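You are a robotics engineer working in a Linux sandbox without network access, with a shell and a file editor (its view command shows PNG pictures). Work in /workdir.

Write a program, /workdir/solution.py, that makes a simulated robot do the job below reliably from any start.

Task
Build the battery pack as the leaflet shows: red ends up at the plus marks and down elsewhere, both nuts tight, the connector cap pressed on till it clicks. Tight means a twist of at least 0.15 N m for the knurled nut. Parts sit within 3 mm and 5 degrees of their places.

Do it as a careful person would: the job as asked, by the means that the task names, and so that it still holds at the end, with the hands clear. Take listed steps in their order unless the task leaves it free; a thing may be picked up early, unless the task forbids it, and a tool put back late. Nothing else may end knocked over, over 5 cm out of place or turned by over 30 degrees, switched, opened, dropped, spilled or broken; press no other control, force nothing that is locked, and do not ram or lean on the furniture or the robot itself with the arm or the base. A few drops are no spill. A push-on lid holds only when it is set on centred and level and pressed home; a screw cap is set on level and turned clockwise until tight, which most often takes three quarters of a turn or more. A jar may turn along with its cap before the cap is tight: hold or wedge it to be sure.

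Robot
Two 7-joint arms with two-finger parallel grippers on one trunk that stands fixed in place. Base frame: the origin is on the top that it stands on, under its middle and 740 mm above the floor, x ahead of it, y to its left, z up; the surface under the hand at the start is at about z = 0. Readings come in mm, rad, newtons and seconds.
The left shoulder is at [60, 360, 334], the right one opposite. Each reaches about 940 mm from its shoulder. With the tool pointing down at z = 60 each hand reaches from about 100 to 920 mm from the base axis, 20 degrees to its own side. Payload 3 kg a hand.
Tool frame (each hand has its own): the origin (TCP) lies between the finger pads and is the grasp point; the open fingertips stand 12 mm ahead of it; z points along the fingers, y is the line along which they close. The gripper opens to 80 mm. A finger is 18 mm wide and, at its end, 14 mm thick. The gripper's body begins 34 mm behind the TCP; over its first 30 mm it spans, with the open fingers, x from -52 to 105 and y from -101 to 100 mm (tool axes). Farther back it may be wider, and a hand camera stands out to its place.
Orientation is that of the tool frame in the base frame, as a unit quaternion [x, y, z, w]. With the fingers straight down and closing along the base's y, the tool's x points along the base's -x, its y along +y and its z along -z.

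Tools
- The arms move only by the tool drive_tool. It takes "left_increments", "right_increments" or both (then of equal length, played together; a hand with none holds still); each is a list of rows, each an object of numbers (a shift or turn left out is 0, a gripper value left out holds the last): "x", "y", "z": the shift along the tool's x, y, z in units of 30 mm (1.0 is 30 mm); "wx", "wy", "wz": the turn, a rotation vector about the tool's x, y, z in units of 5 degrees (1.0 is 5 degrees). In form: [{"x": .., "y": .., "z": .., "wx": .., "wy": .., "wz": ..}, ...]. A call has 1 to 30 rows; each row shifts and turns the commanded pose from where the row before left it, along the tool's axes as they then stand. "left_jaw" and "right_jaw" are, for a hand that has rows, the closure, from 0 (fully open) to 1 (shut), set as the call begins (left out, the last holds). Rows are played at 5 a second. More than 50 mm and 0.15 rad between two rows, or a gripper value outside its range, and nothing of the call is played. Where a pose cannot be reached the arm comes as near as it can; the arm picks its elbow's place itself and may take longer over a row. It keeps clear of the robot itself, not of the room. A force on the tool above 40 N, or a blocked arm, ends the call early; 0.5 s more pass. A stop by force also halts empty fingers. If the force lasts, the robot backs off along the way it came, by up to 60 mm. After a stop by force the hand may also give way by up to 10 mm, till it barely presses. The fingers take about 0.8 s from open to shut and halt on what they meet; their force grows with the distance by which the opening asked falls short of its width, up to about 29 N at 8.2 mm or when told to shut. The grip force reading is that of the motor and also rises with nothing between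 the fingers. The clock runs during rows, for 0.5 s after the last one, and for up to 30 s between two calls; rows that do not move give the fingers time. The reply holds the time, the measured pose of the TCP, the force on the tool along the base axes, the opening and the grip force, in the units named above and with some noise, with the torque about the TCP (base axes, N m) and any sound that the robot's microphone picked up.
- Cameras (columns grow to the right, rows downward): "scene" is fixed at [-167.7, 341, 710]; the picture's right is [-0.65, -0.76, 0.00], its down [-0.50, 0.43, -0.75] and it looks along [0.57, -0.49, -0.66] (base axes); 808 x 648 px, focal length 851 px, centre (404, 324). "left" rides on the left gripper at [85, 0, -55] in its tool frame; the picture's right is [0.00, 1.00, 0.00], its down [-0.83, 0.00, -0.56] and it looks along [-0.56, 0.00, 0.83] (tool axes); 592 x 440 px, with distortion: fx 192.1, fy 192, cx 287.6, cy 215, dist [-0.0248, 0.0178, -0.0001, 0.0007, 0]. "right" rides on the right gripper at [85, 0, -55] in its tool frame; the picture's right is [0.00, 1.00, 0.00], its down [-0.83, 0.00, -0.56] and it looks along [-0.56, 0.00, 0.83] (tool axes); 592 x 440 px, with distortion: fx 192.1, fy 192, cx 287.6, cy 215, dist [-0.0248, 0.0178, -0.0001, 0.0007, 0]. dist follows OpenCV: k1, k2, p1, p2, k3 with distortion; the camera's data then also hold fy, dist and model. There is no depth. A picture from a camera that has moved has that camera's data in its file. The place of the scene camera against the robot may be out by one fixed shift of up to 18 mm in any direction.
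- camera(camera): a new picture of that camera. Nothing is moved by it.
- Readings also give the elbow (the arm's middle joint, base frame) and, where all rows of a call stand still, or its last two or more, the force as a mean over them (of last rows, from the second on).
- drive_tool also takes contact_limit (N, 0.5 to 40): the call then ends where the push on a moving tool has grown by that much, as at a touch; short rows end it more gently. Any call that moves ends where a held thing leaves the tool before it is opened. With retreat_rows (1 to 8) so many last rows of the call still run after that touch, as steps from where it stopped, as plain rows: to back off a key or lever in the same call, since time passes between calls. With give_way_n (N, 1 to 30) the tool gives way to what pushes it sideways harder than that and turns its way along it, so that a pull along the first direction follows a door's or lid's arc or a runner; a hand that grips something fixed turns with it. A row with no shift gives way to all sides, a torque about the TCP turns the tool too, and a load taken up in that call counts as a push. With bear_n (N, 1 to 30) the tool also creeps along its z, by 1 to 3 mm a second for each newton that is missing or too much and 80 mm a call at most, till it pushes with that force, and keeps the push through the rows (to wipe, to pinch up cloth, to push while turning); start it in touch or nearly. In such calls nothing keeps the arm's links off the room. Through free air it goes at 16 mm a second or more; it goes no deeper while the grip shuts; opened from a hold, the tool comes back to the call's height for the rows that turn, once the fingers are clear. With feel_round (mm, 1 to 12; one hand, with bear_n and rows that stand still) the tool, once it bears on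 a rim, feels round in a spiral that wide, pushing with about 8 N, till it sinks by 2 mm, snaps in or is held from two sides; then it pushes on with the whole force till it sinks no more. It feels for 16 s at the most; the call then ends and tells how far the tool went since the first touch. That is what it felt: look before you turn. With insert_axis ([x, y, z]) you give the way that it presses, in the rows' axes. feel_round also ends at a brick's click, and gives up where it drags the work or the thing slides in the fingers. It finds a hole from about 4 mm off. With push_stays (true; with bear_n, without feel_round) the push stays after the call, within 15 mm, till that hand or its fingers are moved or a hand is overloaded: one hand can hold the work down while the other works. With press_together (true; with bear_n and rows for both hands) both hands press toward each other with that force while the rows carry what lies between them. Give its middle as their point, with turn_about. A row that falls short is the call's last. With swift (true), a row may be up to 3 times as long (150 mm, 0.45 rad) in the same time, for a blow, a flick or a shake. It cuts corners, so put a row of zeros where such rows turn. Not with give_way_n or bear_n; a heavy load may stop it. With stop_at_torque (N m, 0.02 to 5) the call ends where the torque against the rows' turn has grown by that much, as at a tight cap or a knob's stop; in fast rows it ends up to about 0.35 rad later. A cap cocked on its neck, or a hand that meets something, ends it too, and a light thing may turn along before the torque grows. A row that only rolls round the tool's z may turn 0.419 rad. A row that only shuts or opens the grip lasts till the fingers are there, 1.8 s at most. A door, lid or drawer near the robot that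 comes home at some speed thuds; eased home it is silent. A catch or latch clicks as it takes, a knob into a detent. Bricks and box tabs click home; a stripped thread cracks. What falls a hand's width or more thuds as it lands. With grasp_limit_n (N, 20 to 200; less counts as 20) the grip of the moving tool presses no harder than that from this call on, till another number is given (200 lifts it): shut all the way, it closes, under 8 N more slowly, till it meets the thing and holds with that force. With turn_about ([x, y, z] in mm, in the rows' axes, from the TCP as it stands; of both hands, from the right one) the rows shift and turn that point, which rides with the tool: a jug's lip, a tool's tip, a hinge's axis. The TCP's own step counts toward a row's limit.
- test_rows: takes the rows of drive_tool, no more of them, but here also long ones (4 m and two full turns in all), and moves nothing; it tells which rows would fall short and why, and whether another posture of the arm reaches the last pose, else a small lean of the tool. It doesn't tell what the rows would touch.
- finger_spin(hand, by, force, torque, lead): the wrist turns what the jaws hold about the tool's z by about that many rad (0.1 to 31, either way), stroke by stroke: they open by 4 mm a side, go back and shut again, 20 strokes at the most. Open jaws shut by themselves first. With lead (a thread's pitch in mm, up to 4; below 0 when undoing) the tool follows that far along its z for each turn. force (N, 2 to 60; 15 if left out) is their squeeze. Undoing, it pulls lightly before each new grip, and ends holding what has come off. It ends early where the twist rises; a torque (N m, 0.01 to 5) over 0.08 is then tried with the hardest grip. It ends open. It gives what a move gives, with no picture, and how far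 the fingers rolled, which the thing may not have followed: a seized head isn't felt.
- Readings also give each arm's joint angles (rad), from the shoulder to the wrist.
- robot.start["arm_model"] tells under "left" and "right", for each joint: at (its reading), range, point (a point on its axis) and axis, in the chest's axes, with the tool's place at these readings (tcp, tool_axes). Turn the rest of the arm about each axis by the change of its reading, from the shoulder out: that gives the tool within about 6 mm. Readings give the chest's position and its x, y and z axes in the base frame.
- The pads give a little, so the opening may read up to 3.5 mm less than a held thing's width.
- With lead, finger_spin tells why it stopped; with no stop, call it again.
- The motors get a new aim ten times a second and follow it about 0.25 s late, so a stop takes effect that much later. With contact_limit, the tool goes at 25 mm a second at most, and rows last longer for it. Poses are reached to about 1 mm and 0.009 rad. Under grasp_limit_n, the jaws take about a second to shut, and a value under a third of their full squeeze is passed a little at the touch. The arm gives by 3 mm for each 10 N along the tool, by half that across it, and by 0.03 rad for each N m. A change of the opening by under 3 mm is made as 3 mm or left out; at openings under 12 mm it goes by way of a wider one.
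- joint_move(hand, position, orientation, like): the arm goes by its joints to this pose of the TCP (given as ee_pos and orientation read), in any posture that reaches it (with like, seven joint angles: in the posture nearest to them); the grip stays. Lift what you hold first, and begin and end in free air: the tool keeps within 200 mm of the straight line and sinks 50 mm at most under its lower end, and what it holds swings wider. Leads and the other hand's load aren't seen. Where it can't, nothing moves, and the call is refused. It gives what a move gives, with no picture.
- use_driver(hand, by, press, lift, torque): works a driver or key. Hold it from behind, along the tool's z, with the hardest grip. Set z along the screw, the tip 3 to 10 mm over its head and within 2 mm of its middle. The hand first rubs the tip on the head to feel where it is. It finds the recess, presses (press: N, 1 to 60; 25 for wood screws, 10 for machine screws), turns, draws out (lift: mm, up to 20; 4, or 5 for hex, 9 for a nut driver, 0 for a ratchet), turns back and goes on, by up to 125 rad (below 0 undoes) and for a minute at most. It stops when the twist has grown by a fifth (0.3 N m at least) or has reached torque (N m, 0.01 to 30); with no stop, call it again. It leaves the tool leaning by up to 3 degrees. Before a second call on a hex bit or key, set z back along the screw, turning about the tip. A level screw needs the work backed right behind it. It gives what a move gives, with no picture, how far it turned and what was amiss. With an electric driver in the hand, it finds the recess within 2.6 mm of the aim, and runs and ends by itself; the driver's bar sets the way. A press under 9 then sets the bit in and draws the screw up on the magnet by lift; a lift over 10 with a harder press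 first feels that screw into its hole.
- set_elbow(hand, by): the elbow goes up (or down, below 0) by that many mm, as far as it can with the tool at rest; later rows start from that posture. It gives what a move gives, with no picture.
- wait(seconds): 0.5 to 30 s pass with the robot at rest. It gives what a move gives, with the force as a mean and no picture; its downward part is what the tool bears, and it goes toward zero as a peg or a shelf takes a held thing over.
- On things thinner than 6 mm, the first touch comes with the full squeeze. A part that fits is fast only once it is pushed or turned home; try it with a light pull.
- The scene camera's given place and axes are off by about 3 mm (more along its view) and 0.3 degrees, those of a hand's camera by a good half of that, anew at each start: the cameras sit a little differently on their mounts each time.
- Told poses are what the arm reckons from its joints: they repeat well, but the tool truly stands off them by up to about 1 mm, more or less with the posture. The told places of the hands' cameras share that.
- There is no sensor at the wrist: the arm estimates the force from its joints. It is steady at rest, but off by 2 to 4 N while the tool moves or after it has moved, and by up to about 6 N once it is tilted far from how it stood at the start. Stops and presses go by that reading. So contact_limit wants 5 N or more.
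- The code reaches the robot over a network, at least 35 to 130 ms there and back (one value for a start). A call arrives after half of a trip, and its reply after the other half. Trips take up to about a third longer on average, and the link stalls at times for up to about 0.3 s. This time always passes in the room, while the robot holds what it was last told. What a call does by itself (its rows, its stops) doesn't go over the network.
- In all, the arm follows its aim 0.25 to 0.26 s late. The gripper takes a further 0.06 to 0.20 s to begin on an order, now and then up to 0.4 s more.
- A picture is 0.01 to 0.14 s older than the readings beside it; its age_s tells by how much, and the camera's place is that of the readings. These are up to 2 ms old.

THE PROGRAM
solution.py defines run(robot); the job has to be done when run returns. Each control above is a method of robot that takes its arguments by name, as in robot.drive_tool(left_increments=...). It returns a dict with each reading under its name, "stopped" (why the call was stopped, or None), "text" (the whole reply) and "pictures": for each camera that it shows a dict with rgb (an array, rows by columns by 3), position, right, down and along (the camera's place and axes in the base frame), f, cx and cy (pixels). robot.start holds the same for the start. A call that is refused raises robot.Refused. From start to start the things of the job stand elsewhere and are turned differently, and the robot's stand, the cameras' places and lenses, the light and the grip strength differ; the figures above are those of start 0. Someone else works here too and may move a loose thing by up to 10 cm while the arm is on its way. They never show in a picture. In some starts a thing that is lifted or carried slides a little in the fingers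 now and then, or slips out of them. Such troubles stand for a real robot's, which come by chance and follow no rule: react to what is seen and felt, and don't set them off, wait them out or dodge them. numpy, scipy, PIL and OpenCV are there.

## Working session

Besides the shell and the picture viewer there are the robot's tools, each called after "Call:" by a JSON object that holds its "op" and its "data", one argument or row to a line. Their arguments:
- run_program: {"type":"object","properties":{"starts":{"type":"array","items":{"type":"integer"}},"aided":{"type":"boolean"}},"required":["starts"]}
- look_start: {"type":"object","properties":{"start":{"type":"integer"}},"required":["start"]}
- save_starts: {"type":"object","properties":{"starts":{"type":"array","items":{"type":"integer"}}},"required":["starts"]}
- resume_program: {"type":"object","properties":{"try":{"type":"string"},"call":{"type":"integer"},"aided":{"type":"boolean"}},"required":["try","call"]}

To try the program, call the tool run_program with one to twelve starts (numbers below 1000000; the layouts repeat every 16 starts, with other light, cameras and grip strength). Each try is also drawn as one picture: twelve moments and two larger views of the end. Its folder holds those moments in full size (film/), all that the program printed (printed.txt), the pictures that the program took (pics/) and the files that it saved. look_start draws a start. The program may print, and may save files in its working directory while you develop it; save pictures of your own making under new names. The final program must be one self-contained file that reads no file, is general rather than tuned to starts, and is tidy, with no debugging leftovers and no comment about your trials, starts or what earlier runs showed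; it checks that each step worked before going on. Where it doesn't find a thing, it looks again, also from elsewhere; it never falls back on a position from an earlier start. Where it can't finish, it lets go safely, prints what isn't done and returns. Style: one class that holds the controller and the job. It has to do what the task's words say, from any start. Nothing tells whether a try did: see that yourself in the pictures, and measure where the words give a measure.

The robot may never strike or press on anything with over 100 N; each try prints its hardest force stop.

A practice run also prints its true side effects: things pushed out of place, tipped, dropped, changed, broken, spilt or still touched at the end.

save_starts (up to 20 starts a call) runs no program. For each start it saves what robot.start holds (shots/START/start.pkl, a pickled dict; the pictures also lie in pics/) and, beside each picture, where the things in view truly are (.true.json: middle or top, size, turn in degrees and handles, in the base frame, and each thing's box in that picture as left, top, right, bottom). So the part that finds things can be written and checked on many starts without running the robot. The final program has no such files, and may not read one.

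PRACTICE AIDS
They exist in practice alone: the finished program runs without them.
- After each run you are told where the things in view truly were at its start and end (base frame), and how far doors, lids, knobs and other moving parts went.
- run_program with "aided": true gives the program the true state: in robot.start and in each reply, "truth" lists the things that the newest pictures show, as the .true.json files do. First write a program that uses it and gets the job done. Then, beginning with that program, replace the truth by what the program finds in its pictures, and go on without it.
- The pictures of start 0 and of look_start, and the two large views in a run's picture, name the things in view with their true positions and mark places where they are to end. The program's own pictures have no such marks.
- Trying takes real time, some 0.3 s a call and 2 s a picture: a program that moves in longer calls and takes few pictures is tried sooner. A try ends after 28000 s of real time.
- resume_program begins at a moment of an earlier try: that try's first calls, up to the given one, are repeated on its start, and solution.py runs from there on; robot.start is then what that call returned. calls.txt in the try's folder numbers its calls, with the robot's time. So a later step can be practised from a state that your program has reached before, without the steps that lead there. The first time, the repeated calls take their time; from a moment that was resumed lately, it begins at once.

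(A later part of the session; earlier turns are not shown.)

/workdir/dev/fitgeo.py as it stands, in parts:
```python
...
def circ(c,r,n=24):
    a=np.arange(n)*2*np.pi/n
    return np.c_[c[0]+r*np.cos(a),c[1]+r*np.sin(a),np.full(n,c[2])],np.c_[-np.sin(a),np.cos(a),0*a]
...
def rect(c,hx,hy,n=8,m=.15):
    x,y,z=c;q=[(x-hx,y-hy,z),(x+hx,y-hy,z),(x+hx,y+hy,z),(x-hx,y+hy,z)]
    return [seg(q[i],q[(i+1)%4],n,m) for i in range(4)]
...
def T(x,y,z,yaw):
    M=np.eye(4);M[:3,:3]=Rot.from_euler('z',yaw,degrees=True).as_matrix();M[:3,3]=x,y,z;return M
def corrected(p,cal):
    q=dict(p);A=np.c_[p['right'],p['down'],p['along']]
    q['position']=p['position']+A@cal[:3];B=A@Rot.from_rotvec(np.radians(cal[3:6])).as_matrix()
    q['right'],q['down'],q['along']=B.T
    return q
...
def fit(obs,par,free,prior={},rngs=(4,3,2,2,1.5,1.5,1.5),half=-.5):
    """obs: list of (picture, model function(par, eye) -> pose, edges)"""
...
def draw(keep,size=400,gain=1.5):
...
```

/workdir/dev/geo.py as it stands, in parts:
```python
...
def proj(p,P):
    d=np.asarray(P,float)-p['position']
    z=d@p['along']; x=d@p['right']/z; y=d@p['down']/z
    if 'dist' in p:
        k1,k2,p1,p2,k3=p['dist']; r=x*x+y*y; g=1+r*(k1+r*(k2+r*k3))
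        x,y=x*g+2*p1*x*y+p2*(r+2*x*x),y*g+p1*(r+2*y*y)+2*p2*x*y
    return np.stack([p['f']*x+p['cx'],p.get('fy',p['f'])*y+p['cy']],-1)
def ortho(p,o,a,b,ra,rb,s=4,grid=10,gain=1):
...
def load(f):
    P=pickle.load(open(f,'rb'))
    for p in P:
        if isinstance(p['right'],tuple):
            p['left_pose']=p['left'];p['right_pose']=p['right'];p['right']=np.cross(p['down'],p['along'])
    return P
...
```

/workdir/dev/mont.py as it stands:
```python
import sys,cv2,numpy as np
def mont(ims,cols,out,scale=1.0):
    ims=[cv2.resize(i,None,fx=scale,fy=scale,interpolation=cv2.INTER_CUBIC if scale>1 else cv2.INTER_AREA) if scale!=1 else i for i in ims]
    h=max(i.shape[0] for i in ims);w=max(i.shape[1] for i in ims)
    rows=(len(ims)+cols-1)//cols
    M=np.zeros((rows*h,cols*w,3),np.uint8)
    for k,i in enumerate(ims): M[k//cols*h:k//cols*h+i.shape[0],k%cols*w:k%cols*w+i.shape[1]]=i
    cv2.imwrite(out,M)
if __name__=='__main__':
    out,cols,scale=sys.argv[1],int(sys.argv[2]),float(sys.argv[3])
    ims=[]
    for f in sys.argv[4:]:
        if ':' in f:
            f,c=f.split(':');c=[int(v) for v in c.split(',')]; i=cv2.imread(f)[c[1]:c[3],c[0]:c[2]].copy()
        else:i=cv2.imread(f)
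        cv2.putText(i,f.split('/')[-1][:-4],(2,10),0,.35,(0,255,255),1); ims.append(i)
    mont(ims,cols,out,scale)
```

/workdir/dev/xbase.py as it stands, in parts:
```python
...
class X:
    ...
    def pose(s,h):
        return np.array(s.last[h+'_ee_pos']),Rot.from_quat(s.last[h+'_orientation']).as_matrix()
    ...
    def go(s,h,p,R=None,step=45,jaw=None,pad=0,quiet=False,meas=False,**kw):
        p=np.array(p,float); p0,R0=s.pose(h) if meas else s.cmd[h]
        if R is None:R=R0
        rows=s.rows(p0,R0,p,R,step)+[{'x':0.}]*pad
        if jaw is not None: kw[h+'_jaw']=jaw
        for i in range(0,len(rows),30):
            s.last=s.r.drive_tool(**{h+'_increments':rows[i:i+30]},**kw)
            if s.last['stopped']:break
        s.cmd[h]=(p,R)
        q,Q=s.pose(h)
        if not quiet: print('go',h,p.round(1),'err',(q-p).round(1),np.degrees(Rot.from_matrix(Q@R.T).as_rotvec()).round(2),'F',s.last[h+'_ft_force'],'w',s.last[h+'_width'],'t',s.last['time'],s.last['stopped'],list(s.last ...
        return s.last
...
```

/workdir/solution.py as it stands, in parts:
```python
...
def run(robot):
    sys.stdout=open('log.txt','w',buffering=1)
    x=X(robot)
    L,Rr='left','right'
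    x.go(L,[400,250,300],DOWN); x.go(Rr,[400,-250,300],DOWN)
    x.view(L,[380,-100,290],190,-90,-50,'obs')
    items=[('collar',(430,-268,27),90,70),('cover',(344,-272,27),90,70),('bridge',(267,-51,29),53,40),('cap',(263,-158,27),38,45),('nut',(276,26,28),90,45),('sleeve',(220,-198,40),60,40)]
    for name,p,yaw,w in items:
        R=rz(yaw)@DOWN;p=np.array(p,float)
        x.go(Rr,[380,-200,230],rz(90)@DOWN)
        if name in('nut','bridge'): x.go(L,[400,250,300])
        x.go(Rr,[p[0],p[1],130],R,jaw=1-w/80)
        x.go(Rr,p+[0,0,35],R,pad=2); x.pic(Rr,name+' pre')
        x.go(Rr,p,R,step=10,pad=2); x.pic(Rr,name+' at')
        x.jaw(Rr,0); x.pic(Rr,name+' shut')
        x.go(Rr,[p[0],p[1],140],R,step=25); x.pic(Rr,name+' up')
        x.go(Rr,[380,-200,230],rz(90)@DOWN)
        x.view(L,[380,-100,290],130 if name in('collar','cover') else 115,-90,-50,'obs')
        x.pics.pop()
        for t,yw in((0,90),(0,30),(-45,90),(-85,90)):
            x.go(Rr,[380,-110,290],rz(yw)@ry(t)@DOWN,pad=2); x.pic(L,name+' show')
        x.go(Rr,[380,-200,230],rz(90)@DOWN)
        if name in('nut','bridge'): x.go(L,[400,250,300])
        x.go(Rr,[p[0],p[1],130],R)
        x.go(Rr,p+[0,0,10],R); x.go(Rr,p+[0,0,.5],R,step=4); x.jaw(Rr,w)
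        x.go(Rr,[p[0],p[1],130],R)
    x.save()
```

View /workdir/v/a.png

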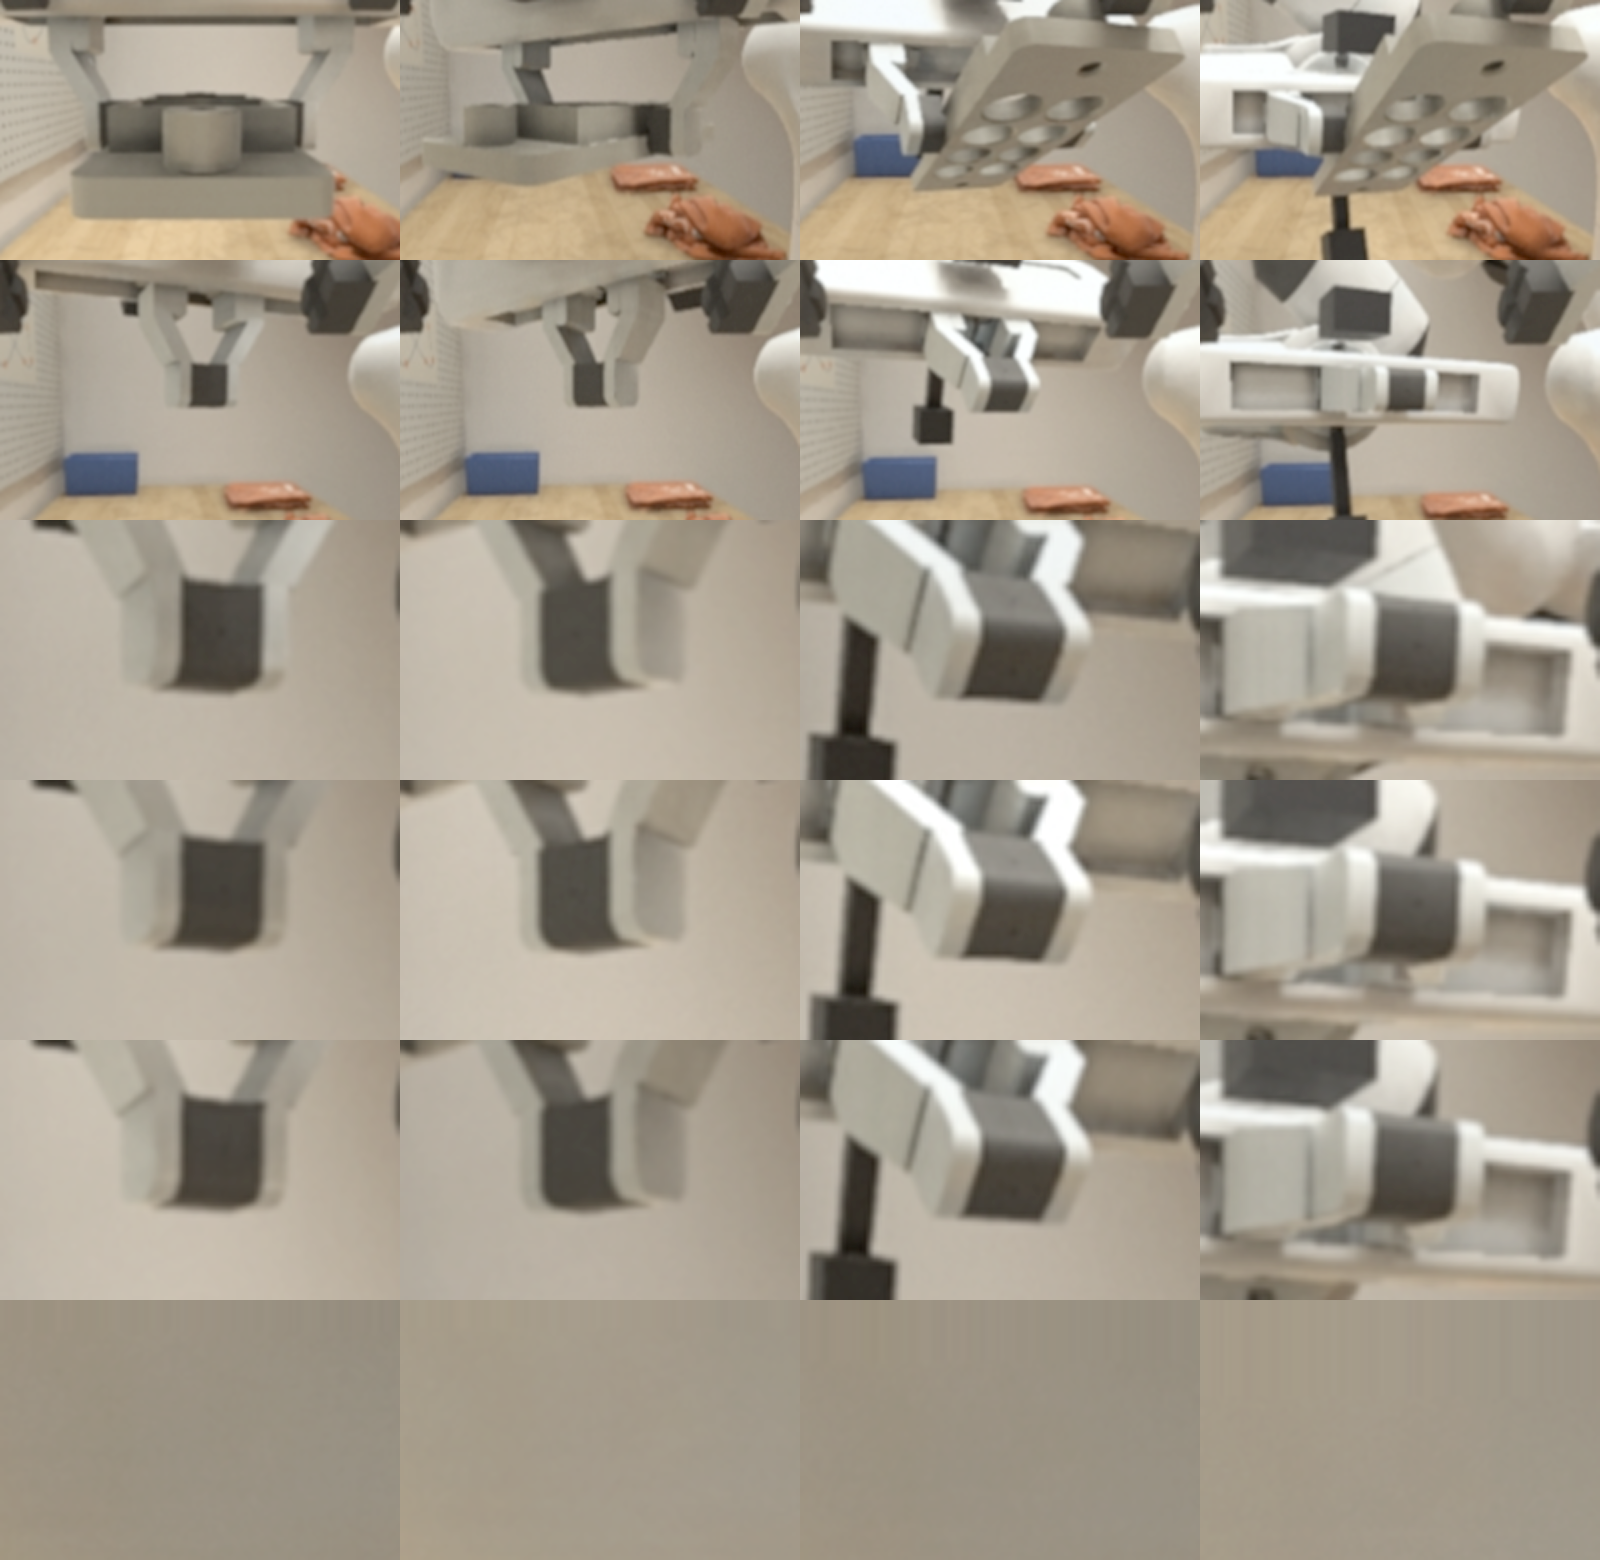

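```bash
cd /workdir; grep -v None runs/004_start3/log.txt | head -2| cut -c100-; python3 - <<'EOF'
s=open('dev/xbase.py').read()
s=s.replace("        s.cmd[h]=(p,R)\n","        s.cmd[h]=(p,R)\n        if s.last['stopped']: s.cmd={k:s.pose(k) for k in s.cmd}\n")
open('dev/xbase.py','w').write(s)
t=open('solution.py').read();t=s+t[t.index('def run'):]
t=t.replace("130 if name in('collar','cover') else 115","165 if name in('collar','cover') else 125").replace("((0,90),(0,30),(-45,90),(-85,90))","((0,90),(0,50),(-45,90),(-85,90))")
t=t.replace("if name in('nut','bridge'): x.go(L,[400,250,300])","x.go(L,[400,250,300])")
open('solution.py','w').write(t)
EOF
```

```text
4.0 stopped in row 8 (left hand): the force on the tool passed its limit at 48 N (the readings are from after the stop) (hand on the other arm); the commanded pose is now the measured one []
.4 stopped in row 3 (right hand): the force on the tool passed its limit at 40 N (the readings are from after the stop); the commanded pose is now the measured one []
```

Call:
{"op": "run_program", "data": {
  "starts": [3]
}}

```text
start 3: the program ran to its end; ended at 225 s after 178 calls; force stops 7, the hardest at 44 N; side effects: none; picture: runs/005_start3/film.png
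truly, at the start (base frame, mm): lithium cell middle [362.0, 178.0, 47.0], turned -90.0 degrees; lithium cell middle [242.0, 135.0, 47.0], turned -154.0 degrees; lithium cell middle [423.0, -155.0, 47.0], turned 75.0 degrees; lithium cell middle [424.0, 132.0, 47.0], turned 120.0 degrees; lithium cell middle [362.0, 86.0, 47.0], turned -170.0 degrees; lithium cell middle [424.0, 86.0, 47.0], turned -100.0 degrees; lithium cell middle [454.0, -105.0, 47.0], turned -4.0 degrees; lithium cell middle [436.0, -6.0, 47.0], turned -149.0 degrees; rod sleeve middle [232.0, 57.0, 29.0], turned -116.0 degrees; contact bridge middle [267.0, -51.0, 22.0], turned 143.0 degrees; rod sleeve middle [220.0, -198.0, 29.0], turned -142.0 degrees; contact bridge middle [218.0, -357.0, 19.0], turned 152.0 degrees; cell collar middle [430.0, -268.0, 24.0], turned -90.0 degrees; pack cover middle [344.0, -272.0, 25.0], turned -90.0 degrees; knurled nut middle [276.0, 26.0, 21.0], turned 96.0 degrees; knurled nut middle [195.0, -24.0, 7.0], turned 16.0 degrees
truly, at the end (base frame, mm): lithium cell middle [362.0, 178.0, 47.0], turned -90.0 degrees; lithium cell middle [242.0, 135.0, 47.0], turned -154.0 degrees; lithium cell middle [423.0, -155.0, 47.0], turned 75.0 degrees; lithium cell middle [424.0, 132.0, 47.0], turned 120.0 degrees; lithium cell middle [362.0, 86.0, 47.0], turned -170.0 degrees; lithium cell middle [424.0, 86.0, 47.0], turned -100.0 degrees; lithium cell middle [454.0, -105.0, 47.0], turned -4.0 degrees; lithium cell middle [436.0, -6.0, 47.0], turned -149.0 degrees; rod sleeve middle [232.0, 57.0, 29.0], turned -116.0 degrees; contact bridge middle [267.0, -53.0, 22.0], turned 143.0 degrees; rod sleeve middle [220.0, -198.0, 29.0], turned -142.0 degrees; contact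 bridge middle [218.0, -358.0, 19.0], turned 153.0 degrees; cell collar middle [430.0, -272.0, 24.0], turned -90.0 degrees; pack cover middle [345.0, -271.0, 25.0], turned -90.0 degrees; knurled nut middle [277.0, 26.0, 21.0], turned 96.0 degrees; knurled nut middle [195.0, -24.0, 7.0], turned 16.0 degrees
```

```bash
cd /workdir; R=$(ls -d runs/* | tail -1); echo $R; grep -v None $R/log.txt | cut -c1-260; grep jaw $R/log.txt | cut -c1-60; python3 -c "
import sys;sys.path.insert(0,'dev')
from geo import *
P=load('$R/xp.pkl')
ims=[]
for p in P:
    if 'show' in p['tag']:
        o,R=p['right_pose'];u=proj(p,o+R[:,2]*12);h=80 if p['tag'][:2]=='co' else 42
        im=cv2.getRectSubPix(p['rgb'][:,:,::-1].copy(),(2*h,int(1.3*h)),tuple(u));im=cv2.resize(im,(400,260),interpolation=cv2.INTER_CUBIC)[::-1,::-1]
        ims.append((255*(im/255.)**.8).astype(np.uint8))
mont(ims,4,'v/a.png')
"
```

```text
runs/005_start3
go right [267. -51.  39.] err [  1.  -19.8  30.4] [-0.36 -0.56  0.08] F [-1.5, 0.7, 3.5] w 12.8 t 113.5 stopped in row 3 (right hand): the force on the tool passed its limit at 40 N (the readings are from after the stop); the commanded pose is now the measured
go right [ 263. -158.   27.] err [-0.1 -0.9 12.8] [1.33 0.7  0.07] F [-0.6, 2.4, 5.0] w 44.9 t 127.3 stopped in row 6 (right hand): the force on the tool passed its limit at 42 N (the readings are from after the stop); the commanded pose is now the measured on
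go right [ 263. -158.   37.] err [ -0.4 -29.8 -10.8] [-0.43 -0.15  0.07] F [-0.1, 1.1, 1.7] w 0.2 t 151.9 stopped in row 3 (right hand): the force on the tool passed its limit at 40 N (the readings are from after the stop); the commanded pose is now the measur
go right [276.  26.  38.] err [  0.3 -18.3  29.2] [-0.41 -0.24  0.49] F [0.0, 2.1, 1.7] w 19.1 t 188.5 stopped in row 3 (right hand): the force on the tool passed its limit at 40 N (the readings are from after the stop); the commanded pose is now the measured 
go right [ 380. -110.  290.] err [-52.4 -17.9 -53.1] [ -0.73   0.41 -12.59] F [0.0, -3.3, -2.6] w 0.0 t 209.3 stopped in row 4 (left hand): the force on the tool passed its limit at 40 N (the readings are from after the stop) (hand on the other arm); the comma
go right [ 380. -110.  290.] err [-36.   -6.  -46.9] [-35.4    5.14  -8.31] F [0.4, 2.6, -0.7] w 0.0 t 211.8 stopped in row 4 (right hand): the force on the tool passed its limit at 44 N (the readings are from after the stop) (hand on the other arm); the comma
go right [ 380. -110.  290.] err [-30.8  -0.4 -43.3] [-61.45   6.24  -4.67] F [2.1, 0.6, -0.3] w 0.0 t 213.1 stopped in row 4 (right hand): the force on the tool passed its limit at 40 N (the readings are from after the stop); the commanded pose is now the mea
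jaw right 0 51.6 34.7 [1.2, 1.8, 1.2] None
jaw right 70 69.7 0.0 [1.1, 2.1, 1.0] None
jaw right 0 51.1 34.6 [1.1, 1.2, 1.4] None
jaw right 70 70.1 0.0 [-0.6, 1.3, 2.8] None
jaw right 0 13.1 35.4 [-0.3, 1.6, 9.5] None
jaw right 40 39.8 0.1 [0.0, 1.9, 1.2] None
jaw right 0 0.0 26.9 [-0.3, 1.3, 2.4] None
jaw right 45 45.0 0.0 [1.4, 0.0, 0.6] None
jaw right 0 19.1 35.3 [1.6, 1.2, 0.9] None
jaw right 45 45.1 0.0 [0.9, 0.4, 2.2] None
jaw right 0 0.0 26.1 [-0.3, 1.7, 2.3] None
jaw right 40 40.0 0.0 [1.9, 2.2, 2.4] None
```

View /workdir/v/a.png

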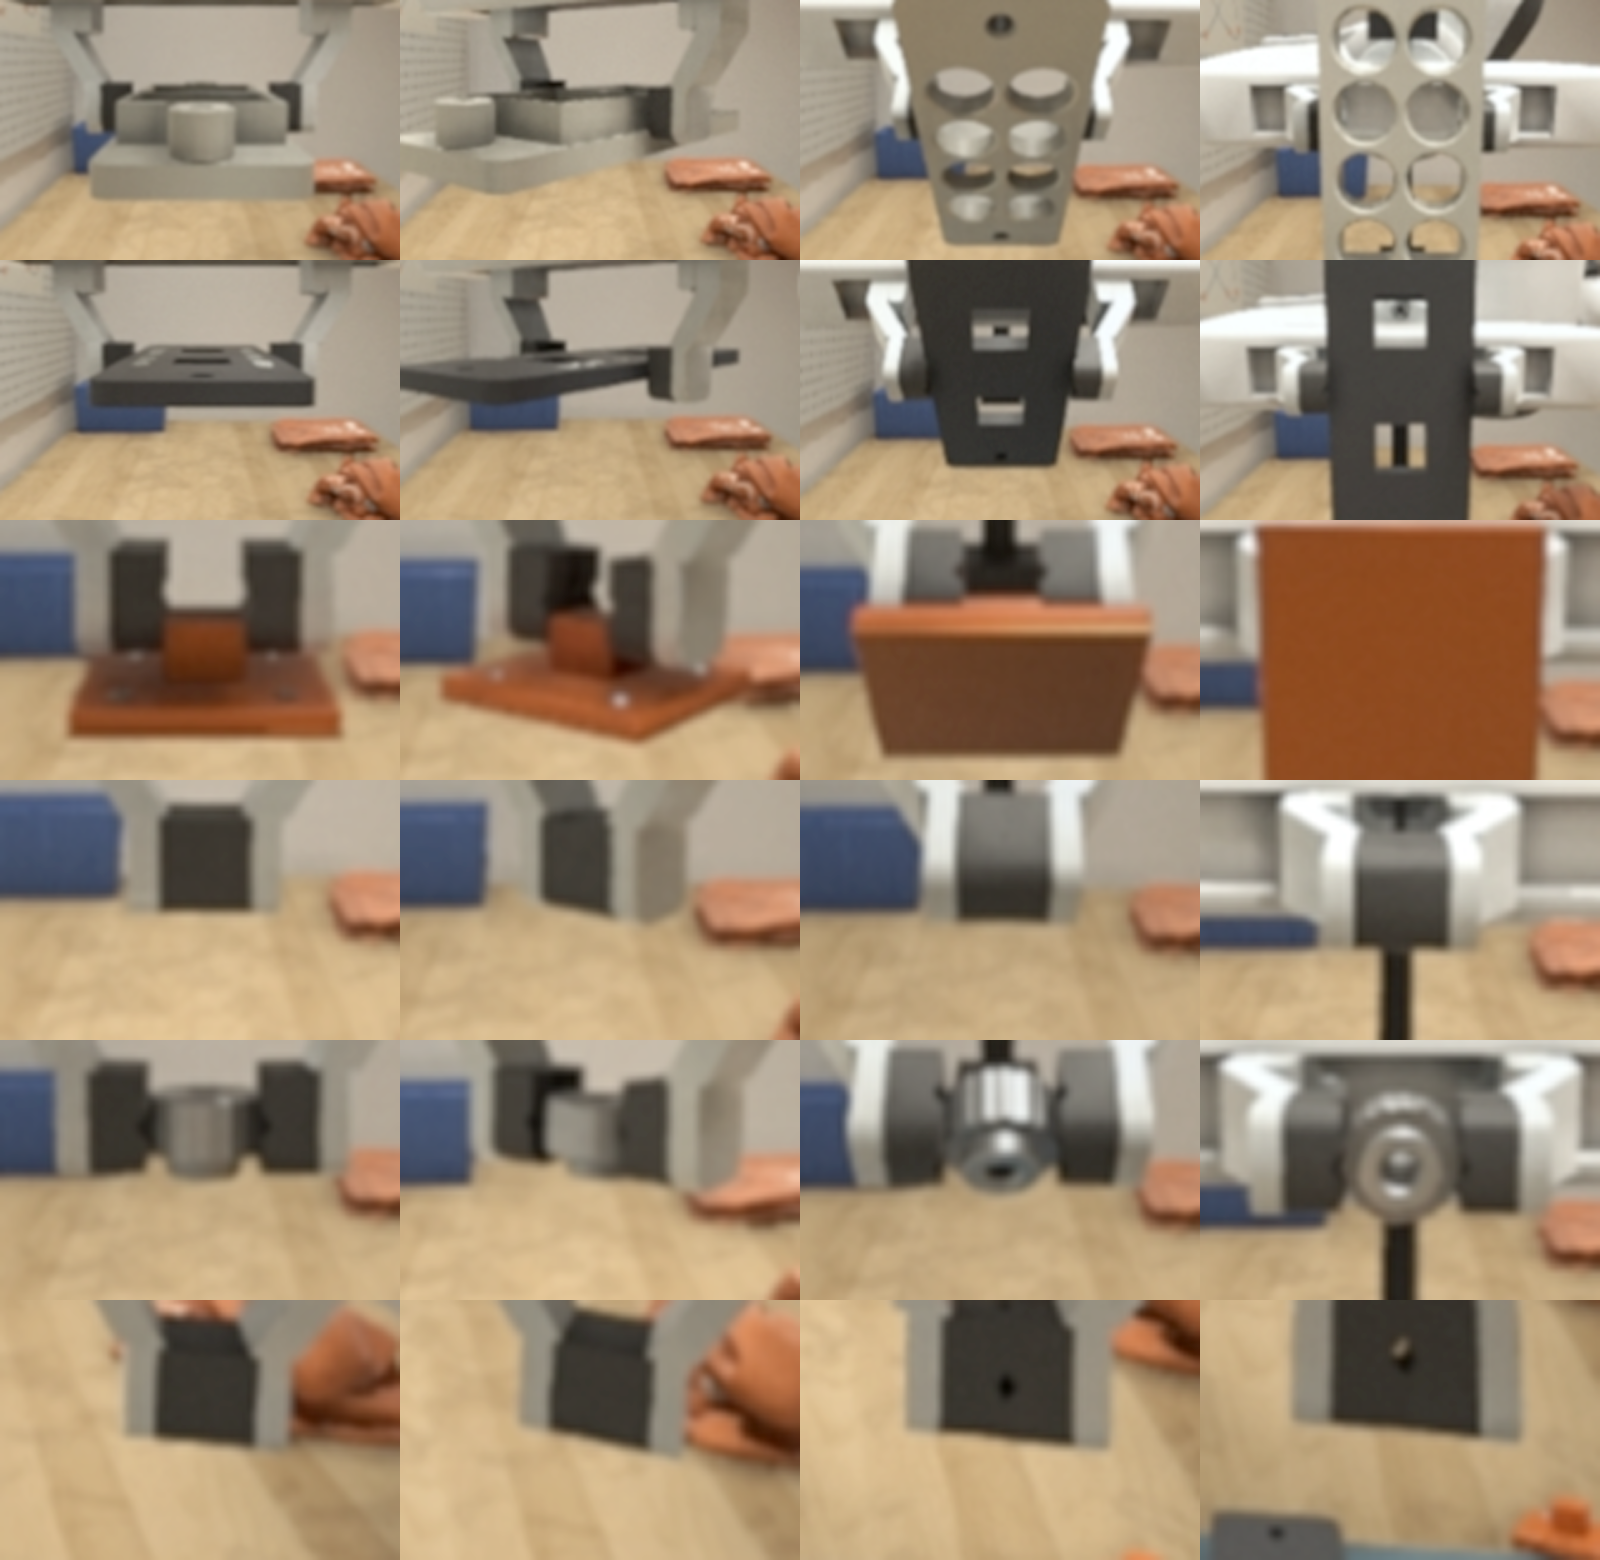

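```bash
cd /workdir; sed -n '20,92p' runs/005_start3/log.txt | cut -c1-112 | sed 's/  */ /g; s/ F \[.*\] w/ w/'
```

```text
go right [ 430. -268. 37.] err [-0.1 -0.2 0.1] [ 0.08 -0.08 0.16] w 45.6 t 39.3 None []
go right [ 430. -268. 27.5] err [0.1 0. 8.4] [0. 0. 0.16] w 45.6 t 40.5 None []
jaw right 70 69.7 0.0 [1.1, 2.1, 1.0] None
go right [ 430. -268. 130.] err [-0.5 -0.5 -0.3] [0. 0. 0.16] w 69.7 t 43.9 None []
go right [ 380. -200. 230.] err [ 0. -0.4 0.2] [-0.08 -0.24 0.16] w 69.7 t 45.1 None []
go left [400. 250. 300.] err [-0.4 -0.1 -0.5] [-0.01 -0. -0. ] w 80.0 t 45.8 None []
go right [ 344. -272. 130.] err [ 0.2 -0.2 0.2] [-0. -0.16 0.16] w 69.7 t 47.7 None []
go right [ 344. -272. 62.] err [-0.3 -0.3 0.3] [ 0.16 -0. 0.16] w 69.7 t 49.6 None []
go right [ 344. -272. 27.] err [ 0. -0.7 0.2] [ 0.16 -0. 0.16] w 69.7 t 51.4 None []
jaw right 0 51.1 34.6 [1.1, 1.2, 1.4] None
go right [ 344. -272. 140.] err [-0.3 -0.7 0.4] [0. 0. 0.16] w 51.1 t 55.2 None []
go right [ 380. -200. 230.] err [-0.4 0.2 0.3] [ 0.16 -0. 0.16] w 51.1 t 56.6 None []
go left [380. -32.6 336.4] err [-0.7 -0.1 -0.9] [-0.01 -0. -0. ] w 80.0 t 59.0 None []
go right [ 380. -110. 290.] err [-0.4 0. 0.1] [ 0.08 -0.08 0.16] w 51.1 t 60.6 None []
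go right [ 380. -110. 290.] err [-1.1 -1. -0.9] [ 0.2 -0.16 0.93] w 51.1 t 62.6 None []
go right [ 380. -110. 290.] err [-0.4 -0.1 0.1] [-0.1 0.09 -0.22] w 51.1 t 65.3 None []
go right [ 380. -110. 290.] err [ 0. -0.3 0. ] [-0.04 0. 0.11] w 51.1 t 67.3 None []
go right [ 380. -200. 230.] err [ 0.2 0. -0.4] [-0.08 -0.08 0.08] w 51.1 t 70.1 None []
go left [400. 250. 300.] err [-0.3 -0.5 -0.2] [-0.01 -0. -0. ] w 80.0 t 72.1 None []
go right [ 344. -272. 130.] err [-0.6 -0.6 0.8] [-0. -0.16 0.08] w 51.1 t 73.4 None []
go right [ 344. -272. 37.] err [ 0.2 -0.6 0.5] [-0.16 0. 0.08] w 51.1 t 75.9 None []
go right [ 344. -272. 27.5] err [ 0.4 -0.5 0. ] [-0.16 0. 0. ] w 51.1 t 77.0 None [
jaw right 70 70.1 0.0 [-0.6, 1.3, 2.8] None
go right [ 344. -272. 130.] err [-0.5 -0.4 0.8] [ 0. 0. -0.16] w 70.1 t 81.1 None []
go right [ 380. -200. 230.] err [0. 0. 0.1] [-0.16 0. 0. ] w 70.1 t 82.4 None []
go left [400. 250. 300.] err [ 0. -0.4 -0.1] [-0.01 -0. -0. ] w 80.0 t 83.2 None []
go right [267. -51. 130.] err [-0.6 -0.4 -0.6] [-0.36 -0.05 -0.02] w 40.1 t 84.7 None []
go right [267. -51. 64.] err [ 0. -0.5 -0.4] [-0.1 -0.05 0.39] w 40.1 t 87.2 None []
go right [267. -51. 29.] err [-0.2 -0.4 1.4] [-0.05 0.1 0.39] w 40.1 t 89.0 None []
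jaw right 0 13.1 35.4 [-0.3, 1.6, 9.5] None
go right [267. -51. 140.] err [-0.6 -1.2 -0.8] [-0.05 0.1 0.08] w 12.8 t 91.9 None []
go right [ 380. -200. 230.] err [-0.3 0. 0.3] [-0.24 -0.24 0.32] w 12.8 t 93.8 None []
go left [380. -72.4 332.3] err [-0.8 -0.5 -0.7] [-0.01 -0. -0. ] w 80.0 t 96.3 None []
go right [ 380. -110. 290.] err [ -0.4 -20.1 -14. ] [-0.08 -0.08 0.16] w 12.8 t 98.1 None []
go right [ 380. -110. 290.] err [ -3.3 -23.5 -15. ] [ 1.2 -0.96 2.46] w 12.8 t 100.1 No
go right [ 380. -110. 290.] err [ -0.5 -20.4 -13.1] [0.08 0.09 0.21] w 12.8 t 102.7 None []
go right [ 380. -110. 290.] err [ -0.3 -19.7 -13.8] [-0.5 -0.11 0. ] w 12.8 t 104.8 None [
go right [ 380. -200. 230.] err [ 0.2 -20.6 -13.4] [-0.24 0.08 0.08] w 12.8 t 107.6 None [
go left [400. 250. 300.] err [-0.6 0.2 0.3] [-0.16 -0.07 0.03] w 80.0 t 109.8 None []
go right [267. -51. 130.] err [ -1. -20.8 -14.3] [-0.51 -0.26 0.34] w 12.8 t 111.3 None []
go right [267. -51. 39.] err [ 1. -19.8 30.4] [-0.36 -0.56 0.08] w 12.8 t 113.5 stopped 
go right [267. -51. 29.5] err [-0.2 -2.7 5.1] [-0.15 0.05 -0.02] w 12.8 t 116.6 None [
jaw right 40 39.8 0.1 [0.0, 1.9, 1.2] None
go right [267. -51. 130.] err [ 0. -0.8 -0.9] [ 0.21 0.1 -0.02] w 39.8 t 119.8 None []
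go right [ 380. -200. 230.] err [ 0.1 -1.1 -1. ] [0.24 0.41 0.16] w 39.8 t 121.4 None []
go left [400. 250. 300.] err [-0.4 -0.2 0.2] [ 0.11 0.04 -0.11] w 80.0 t 122.1 None []
go right [ 263. -158. 130.] err [-0.5 -0.4 -1.2] [ 0.15 -0.07 -0.19] w 44.8 t 124.1 None []
go right [ 263. -158. 62.] err [-0.1 -0.9 -0.5] [0.07 0.15 0.07] w 44.8 t 125.5 None []
go right [ 263. -158. 27.] err [-0.1 -0.9 12.8] [1.33 0.7 0.07] w 44.9 t 127.3 stopped in 
jaw right 0 0.0 26.9 [-0.3, 1.3, 2.4] None
go right [ 263. -158. 140.] err [-0.8 0.4 0.6] [-0.47 -0.4 0.07] w 0.0 t 130.2 None []
go right [ 380. -200. 230.] err [-0.4 0.9 2.5] [-0.32 -0.16 0.32] w 0.0 t 132.2 None []
go left [380. -72.4 332.3] err [ 0.7 -0.6 0.2] [-0.01 -0. -0. ] w 80.0 t 134.8 None []
go right [ 380. -110. 290.] err [ -1.4 -28.6 -18.8] [-0.41 -0.24 0. ] w 0.0 t 136.9 None [
go right [ 380. -110. 290.] err [ -3.6 -30.6 -18.6] [ 0.33 -0.98 1.59] w 0.0 t 138.9 None 
go right [ 380. -110. 290.] err [ -1.1 -28.2 -17.9] [-0.25 -0.54 0.04] w 0.0 t 141.6 None [
go right [ 380. -110. 290.] err [ -1.1 -28.1 -18.1] [-0.39 -0.34 0.13] w 0.0 t 143.6 None [
go right [ 380. -200. 230.] err [ -0.8 -29.6 -17.7] [-0.65 -0.32 -0.16] w 0.0 t 146.4 None []
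go left [400. 250. 300.] err [-0.4 0.2 -0.4] [-0.01 -0. -0. ] w 80.0 t 148.6 None []
go right [ 263. -158. 130.] err [ -0.4 -29.8 -18.9] [-0.4 -0.26 -0.08] w 0.0 t 150.6 None []
go right [ 263. -158. 37.] err [ -0.4 -29.8 -10.8] [-0.43 -0.15 0.07] w 0.2 t 151.9 stoppe
go right [ 263. -158. 27.5] err [-0.1 -0.2 -0.3] [-0.07 0.22 0.07] w 0.0 t 154.1 None [
jaw right 45 45.0 0.0 [1.4, 0.0, 0.6] None
go right [ 263. -158. 130.] err [-0.3 -1. 0.1] [0.07 0.15 0.07] w 45.0 t 156.6 None []
go right [ 380. -200. 230.] err [0.6 0. 0.3] [0.16 0.16 0.16] w 45.0 t 158.6 None []
go left [400. 250. 300.] err [ 0. 0.1 -0.2] [0. 0. 0.] w 80.0 t 159.3 None []
go right [276. 26. 130.] err [-0.7 0.6 -0.6] [-0.08 0.08 0.16] w 45.0 t 161.3 None []
go right [276. 26. 63.] err [-0.5 -0.3 -0.6] [0. 0.16 0.32] w 45.0 t 162.6 None []
go right [276. 26. 28.] err [-0.2 -0.2 -0.5] [0. 0.16 0.32] w 45.0 t 164.5 None []
jaw right 0 19.1 35.3 [1.6, 1.2, 0.9] None
go right [276. 26. 140.] err [-0.3 0. -0.6] [0. 0.16 0.32] w 19.1 t 167.3 None []
go right [ 380. -200. 230.] err [-0.4 -0.6 -0.5] [0. 0.16 0.16] w 19.1 t 169.2 None []
go left [380. -72.4 332.3] err [ 0.7 -0.4 0.1] [ 0.06 0.07 -0.03] w 80.0 t 171.7 None []
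```

```bash
cd /workdir/dev; cat > g2.py <<'EOF'
from fitgeo import *
P=load('/workdir/runs/002_start0/xp.pkl')
cal=dict(lx=-0.86,ly=-1.2,lz=-3.08,lrx=.12,lry=.03,lrz=-.13,rx=-1,ry=-.08,rz=-2.87,rrx=-.34,rry=-.13,rrz=.08)
def collar(q,eye):
    if eye is None:return T(q['x'],q['y'],14,q['yaw'])
    E=[circ(((i-1.5)*23,(j-.5)*23,q['ph']),q['hr'],12) for i in range(4) for j in range(2)]
    E+=rect((0,0,q['ph']),70,26)
    E+=rect((0,0,q['fh']),q['fx'],q['fy'])
    for s in(1,-1):
        E+=rect((s*q['px'],0,q['fh']),q['ix'],q['iy'])
        E.append(circ((s*60,0,q['bh']),q['br']));E.append(circ((s*60,0,q['bh']),q['bhr'],12))
    return E
par=dict(x=414,y=-304,yaw=93,ph=7,hr=9.7,fh=20,fx=47,fy=24,px=23,ix=21.7,iy=21.7,bh=20,br=7,bhr=3)
q,keep=fit([(P[k],collar) for k in(10,11,12,13)],{**par,**cal},list(par),rngs=(2,2,2,1.5,1.5,1.2,1.2))
ims=draw(keep[1:],520,1)
def cover(q,eye):
    if eye is None:return T(q['x'],q['y'],q['z'],q['yaw'])
    E=rect((0,0,0),q['hx'],q['hy'])
    for s in(1,-1):
        E+=rect((s*q['px'],0,0),q['ix'],q['iy'])
        E.append(circ((s*q['rx0'],0,0),q['hr'],12))
    return E
par=dict(x=344,y=-272,z=28,yaw=90,hx=70,hy=26,px=23,ix=8.5,iy=8.5,hr=3,rx0=60)
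q,keep=fit([(P[k],cover) for k in(10,13,14,15)],{**par,**cal},list(par),rngs=(3,2,2,1.5,1.5,1.2,1.2))
ims+=draw(keep[2:3],520)
def bridge(q,eye):
    if eye is None:return T(q['x'],q['y'],14,q['yaw'])
    return rect((0,0,q['ph']),q['h'],q['h'])+rect((0,0,q['kh']),q['kx'],q['ky'],5)+[circ((s*q['rv'],t*q['rv'],q['ph']),2,8) for s in(1,-1) for t in(1,-1)]
par=dict(x=248,y=-74,yaw=54,ph=4,h=21,kh=15,kx=7,ky=7,rv=14)
q,keep=fit([(P[k],bridge) for k in(2,3,4,5,8,9)],{**par,**cal},list(par),rngs=(3,2,2,1.5,1.5,1.2,1.2))
ims+=draw(keep[-1:],520)
def conn(q,eye):
    if eye is None:return T(340.18,-70.29,40,-89.9)
    return rect((q['x'],0,q['z']),q['hx'],q['hy'],5)
par=dict(x=84,z=-3,hx=4,hy=8)
q,keep=fit([(P[k],conn) for k in(2,3,6,15,17,18)],{**par,**cal},list(par),rngs=(4,3,3,2,2,1.5,1.5,1.2,1.2))
c=draw(keep,173,1.2); 
mont(ims,3,'/workdir/v/a.png')
cp=lambda k:corrected(P[k],np.array([cal[P[k]['cam'][0]+a] for a in('x','y','z','rx','ry','rz')]))
ims=[ortho(cp(k),(340.18,-70.29,40+q['z']),(0,-1,0),(-1,0,0),(60,110),(-25,25),8,5,1.3) for k in(2,3,17,18)]
ims+=[ortho(cp(k),(340.18-8,-70.29,0),(0,-1,0),(0,0,-1),(60,110),(-60,-10),8,5,1.3) for k in(3,6)]
ims+=[ortho(cp(k),(340.18,-70.29-89,0),(1,0,0),(0,0,-1),(-25,25),(-60,-10),8,5,1.3) for k in(15,17)]
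mont(ims,4,'/workdir/v/b.png')
EOF
python3 g2.py
```

```text
rms 0.23 x=414.29(0.02) y=-304.32(0.02) yaw=92.83(0.02) ph=7.76(0.05) hr=9.50(0.02) fh=18.85(0.05) fx=46.62(0.04) fy=23.42(0.04) px=23.17(0.03) ix=22.10(0.03) iy=21.83(0.03) bh=19.81(0.04) br=7.86(0.03) bhr=2.73(0.03)
rms 0.20 x=344.28(0.02) y=-272.35(0.02) z=27.84(0.04) yaw=90.00(0.03) hx=69.95(0.05) hy=26.10(0.04) px=22.97(0.03) ix=8.91(0.03) iy=8.83(0.02) hr=2.80(0.03) rx0=59.98(0.05)
rms 0.20 x=248.15(0.02) y=-74.37(0.03) yaw=54.25(0.11) ph=3.88(0.06) h=20.75(0.02) kh=13.73(0.10) kx=6.36(0.05) ky=6.41(0.05) rv=13.63(0.03)
rms 0.18 x=86.45(0.06) z=-2.58(0.09) hx=5.33(0.05) hy=7.77(0.05)
```

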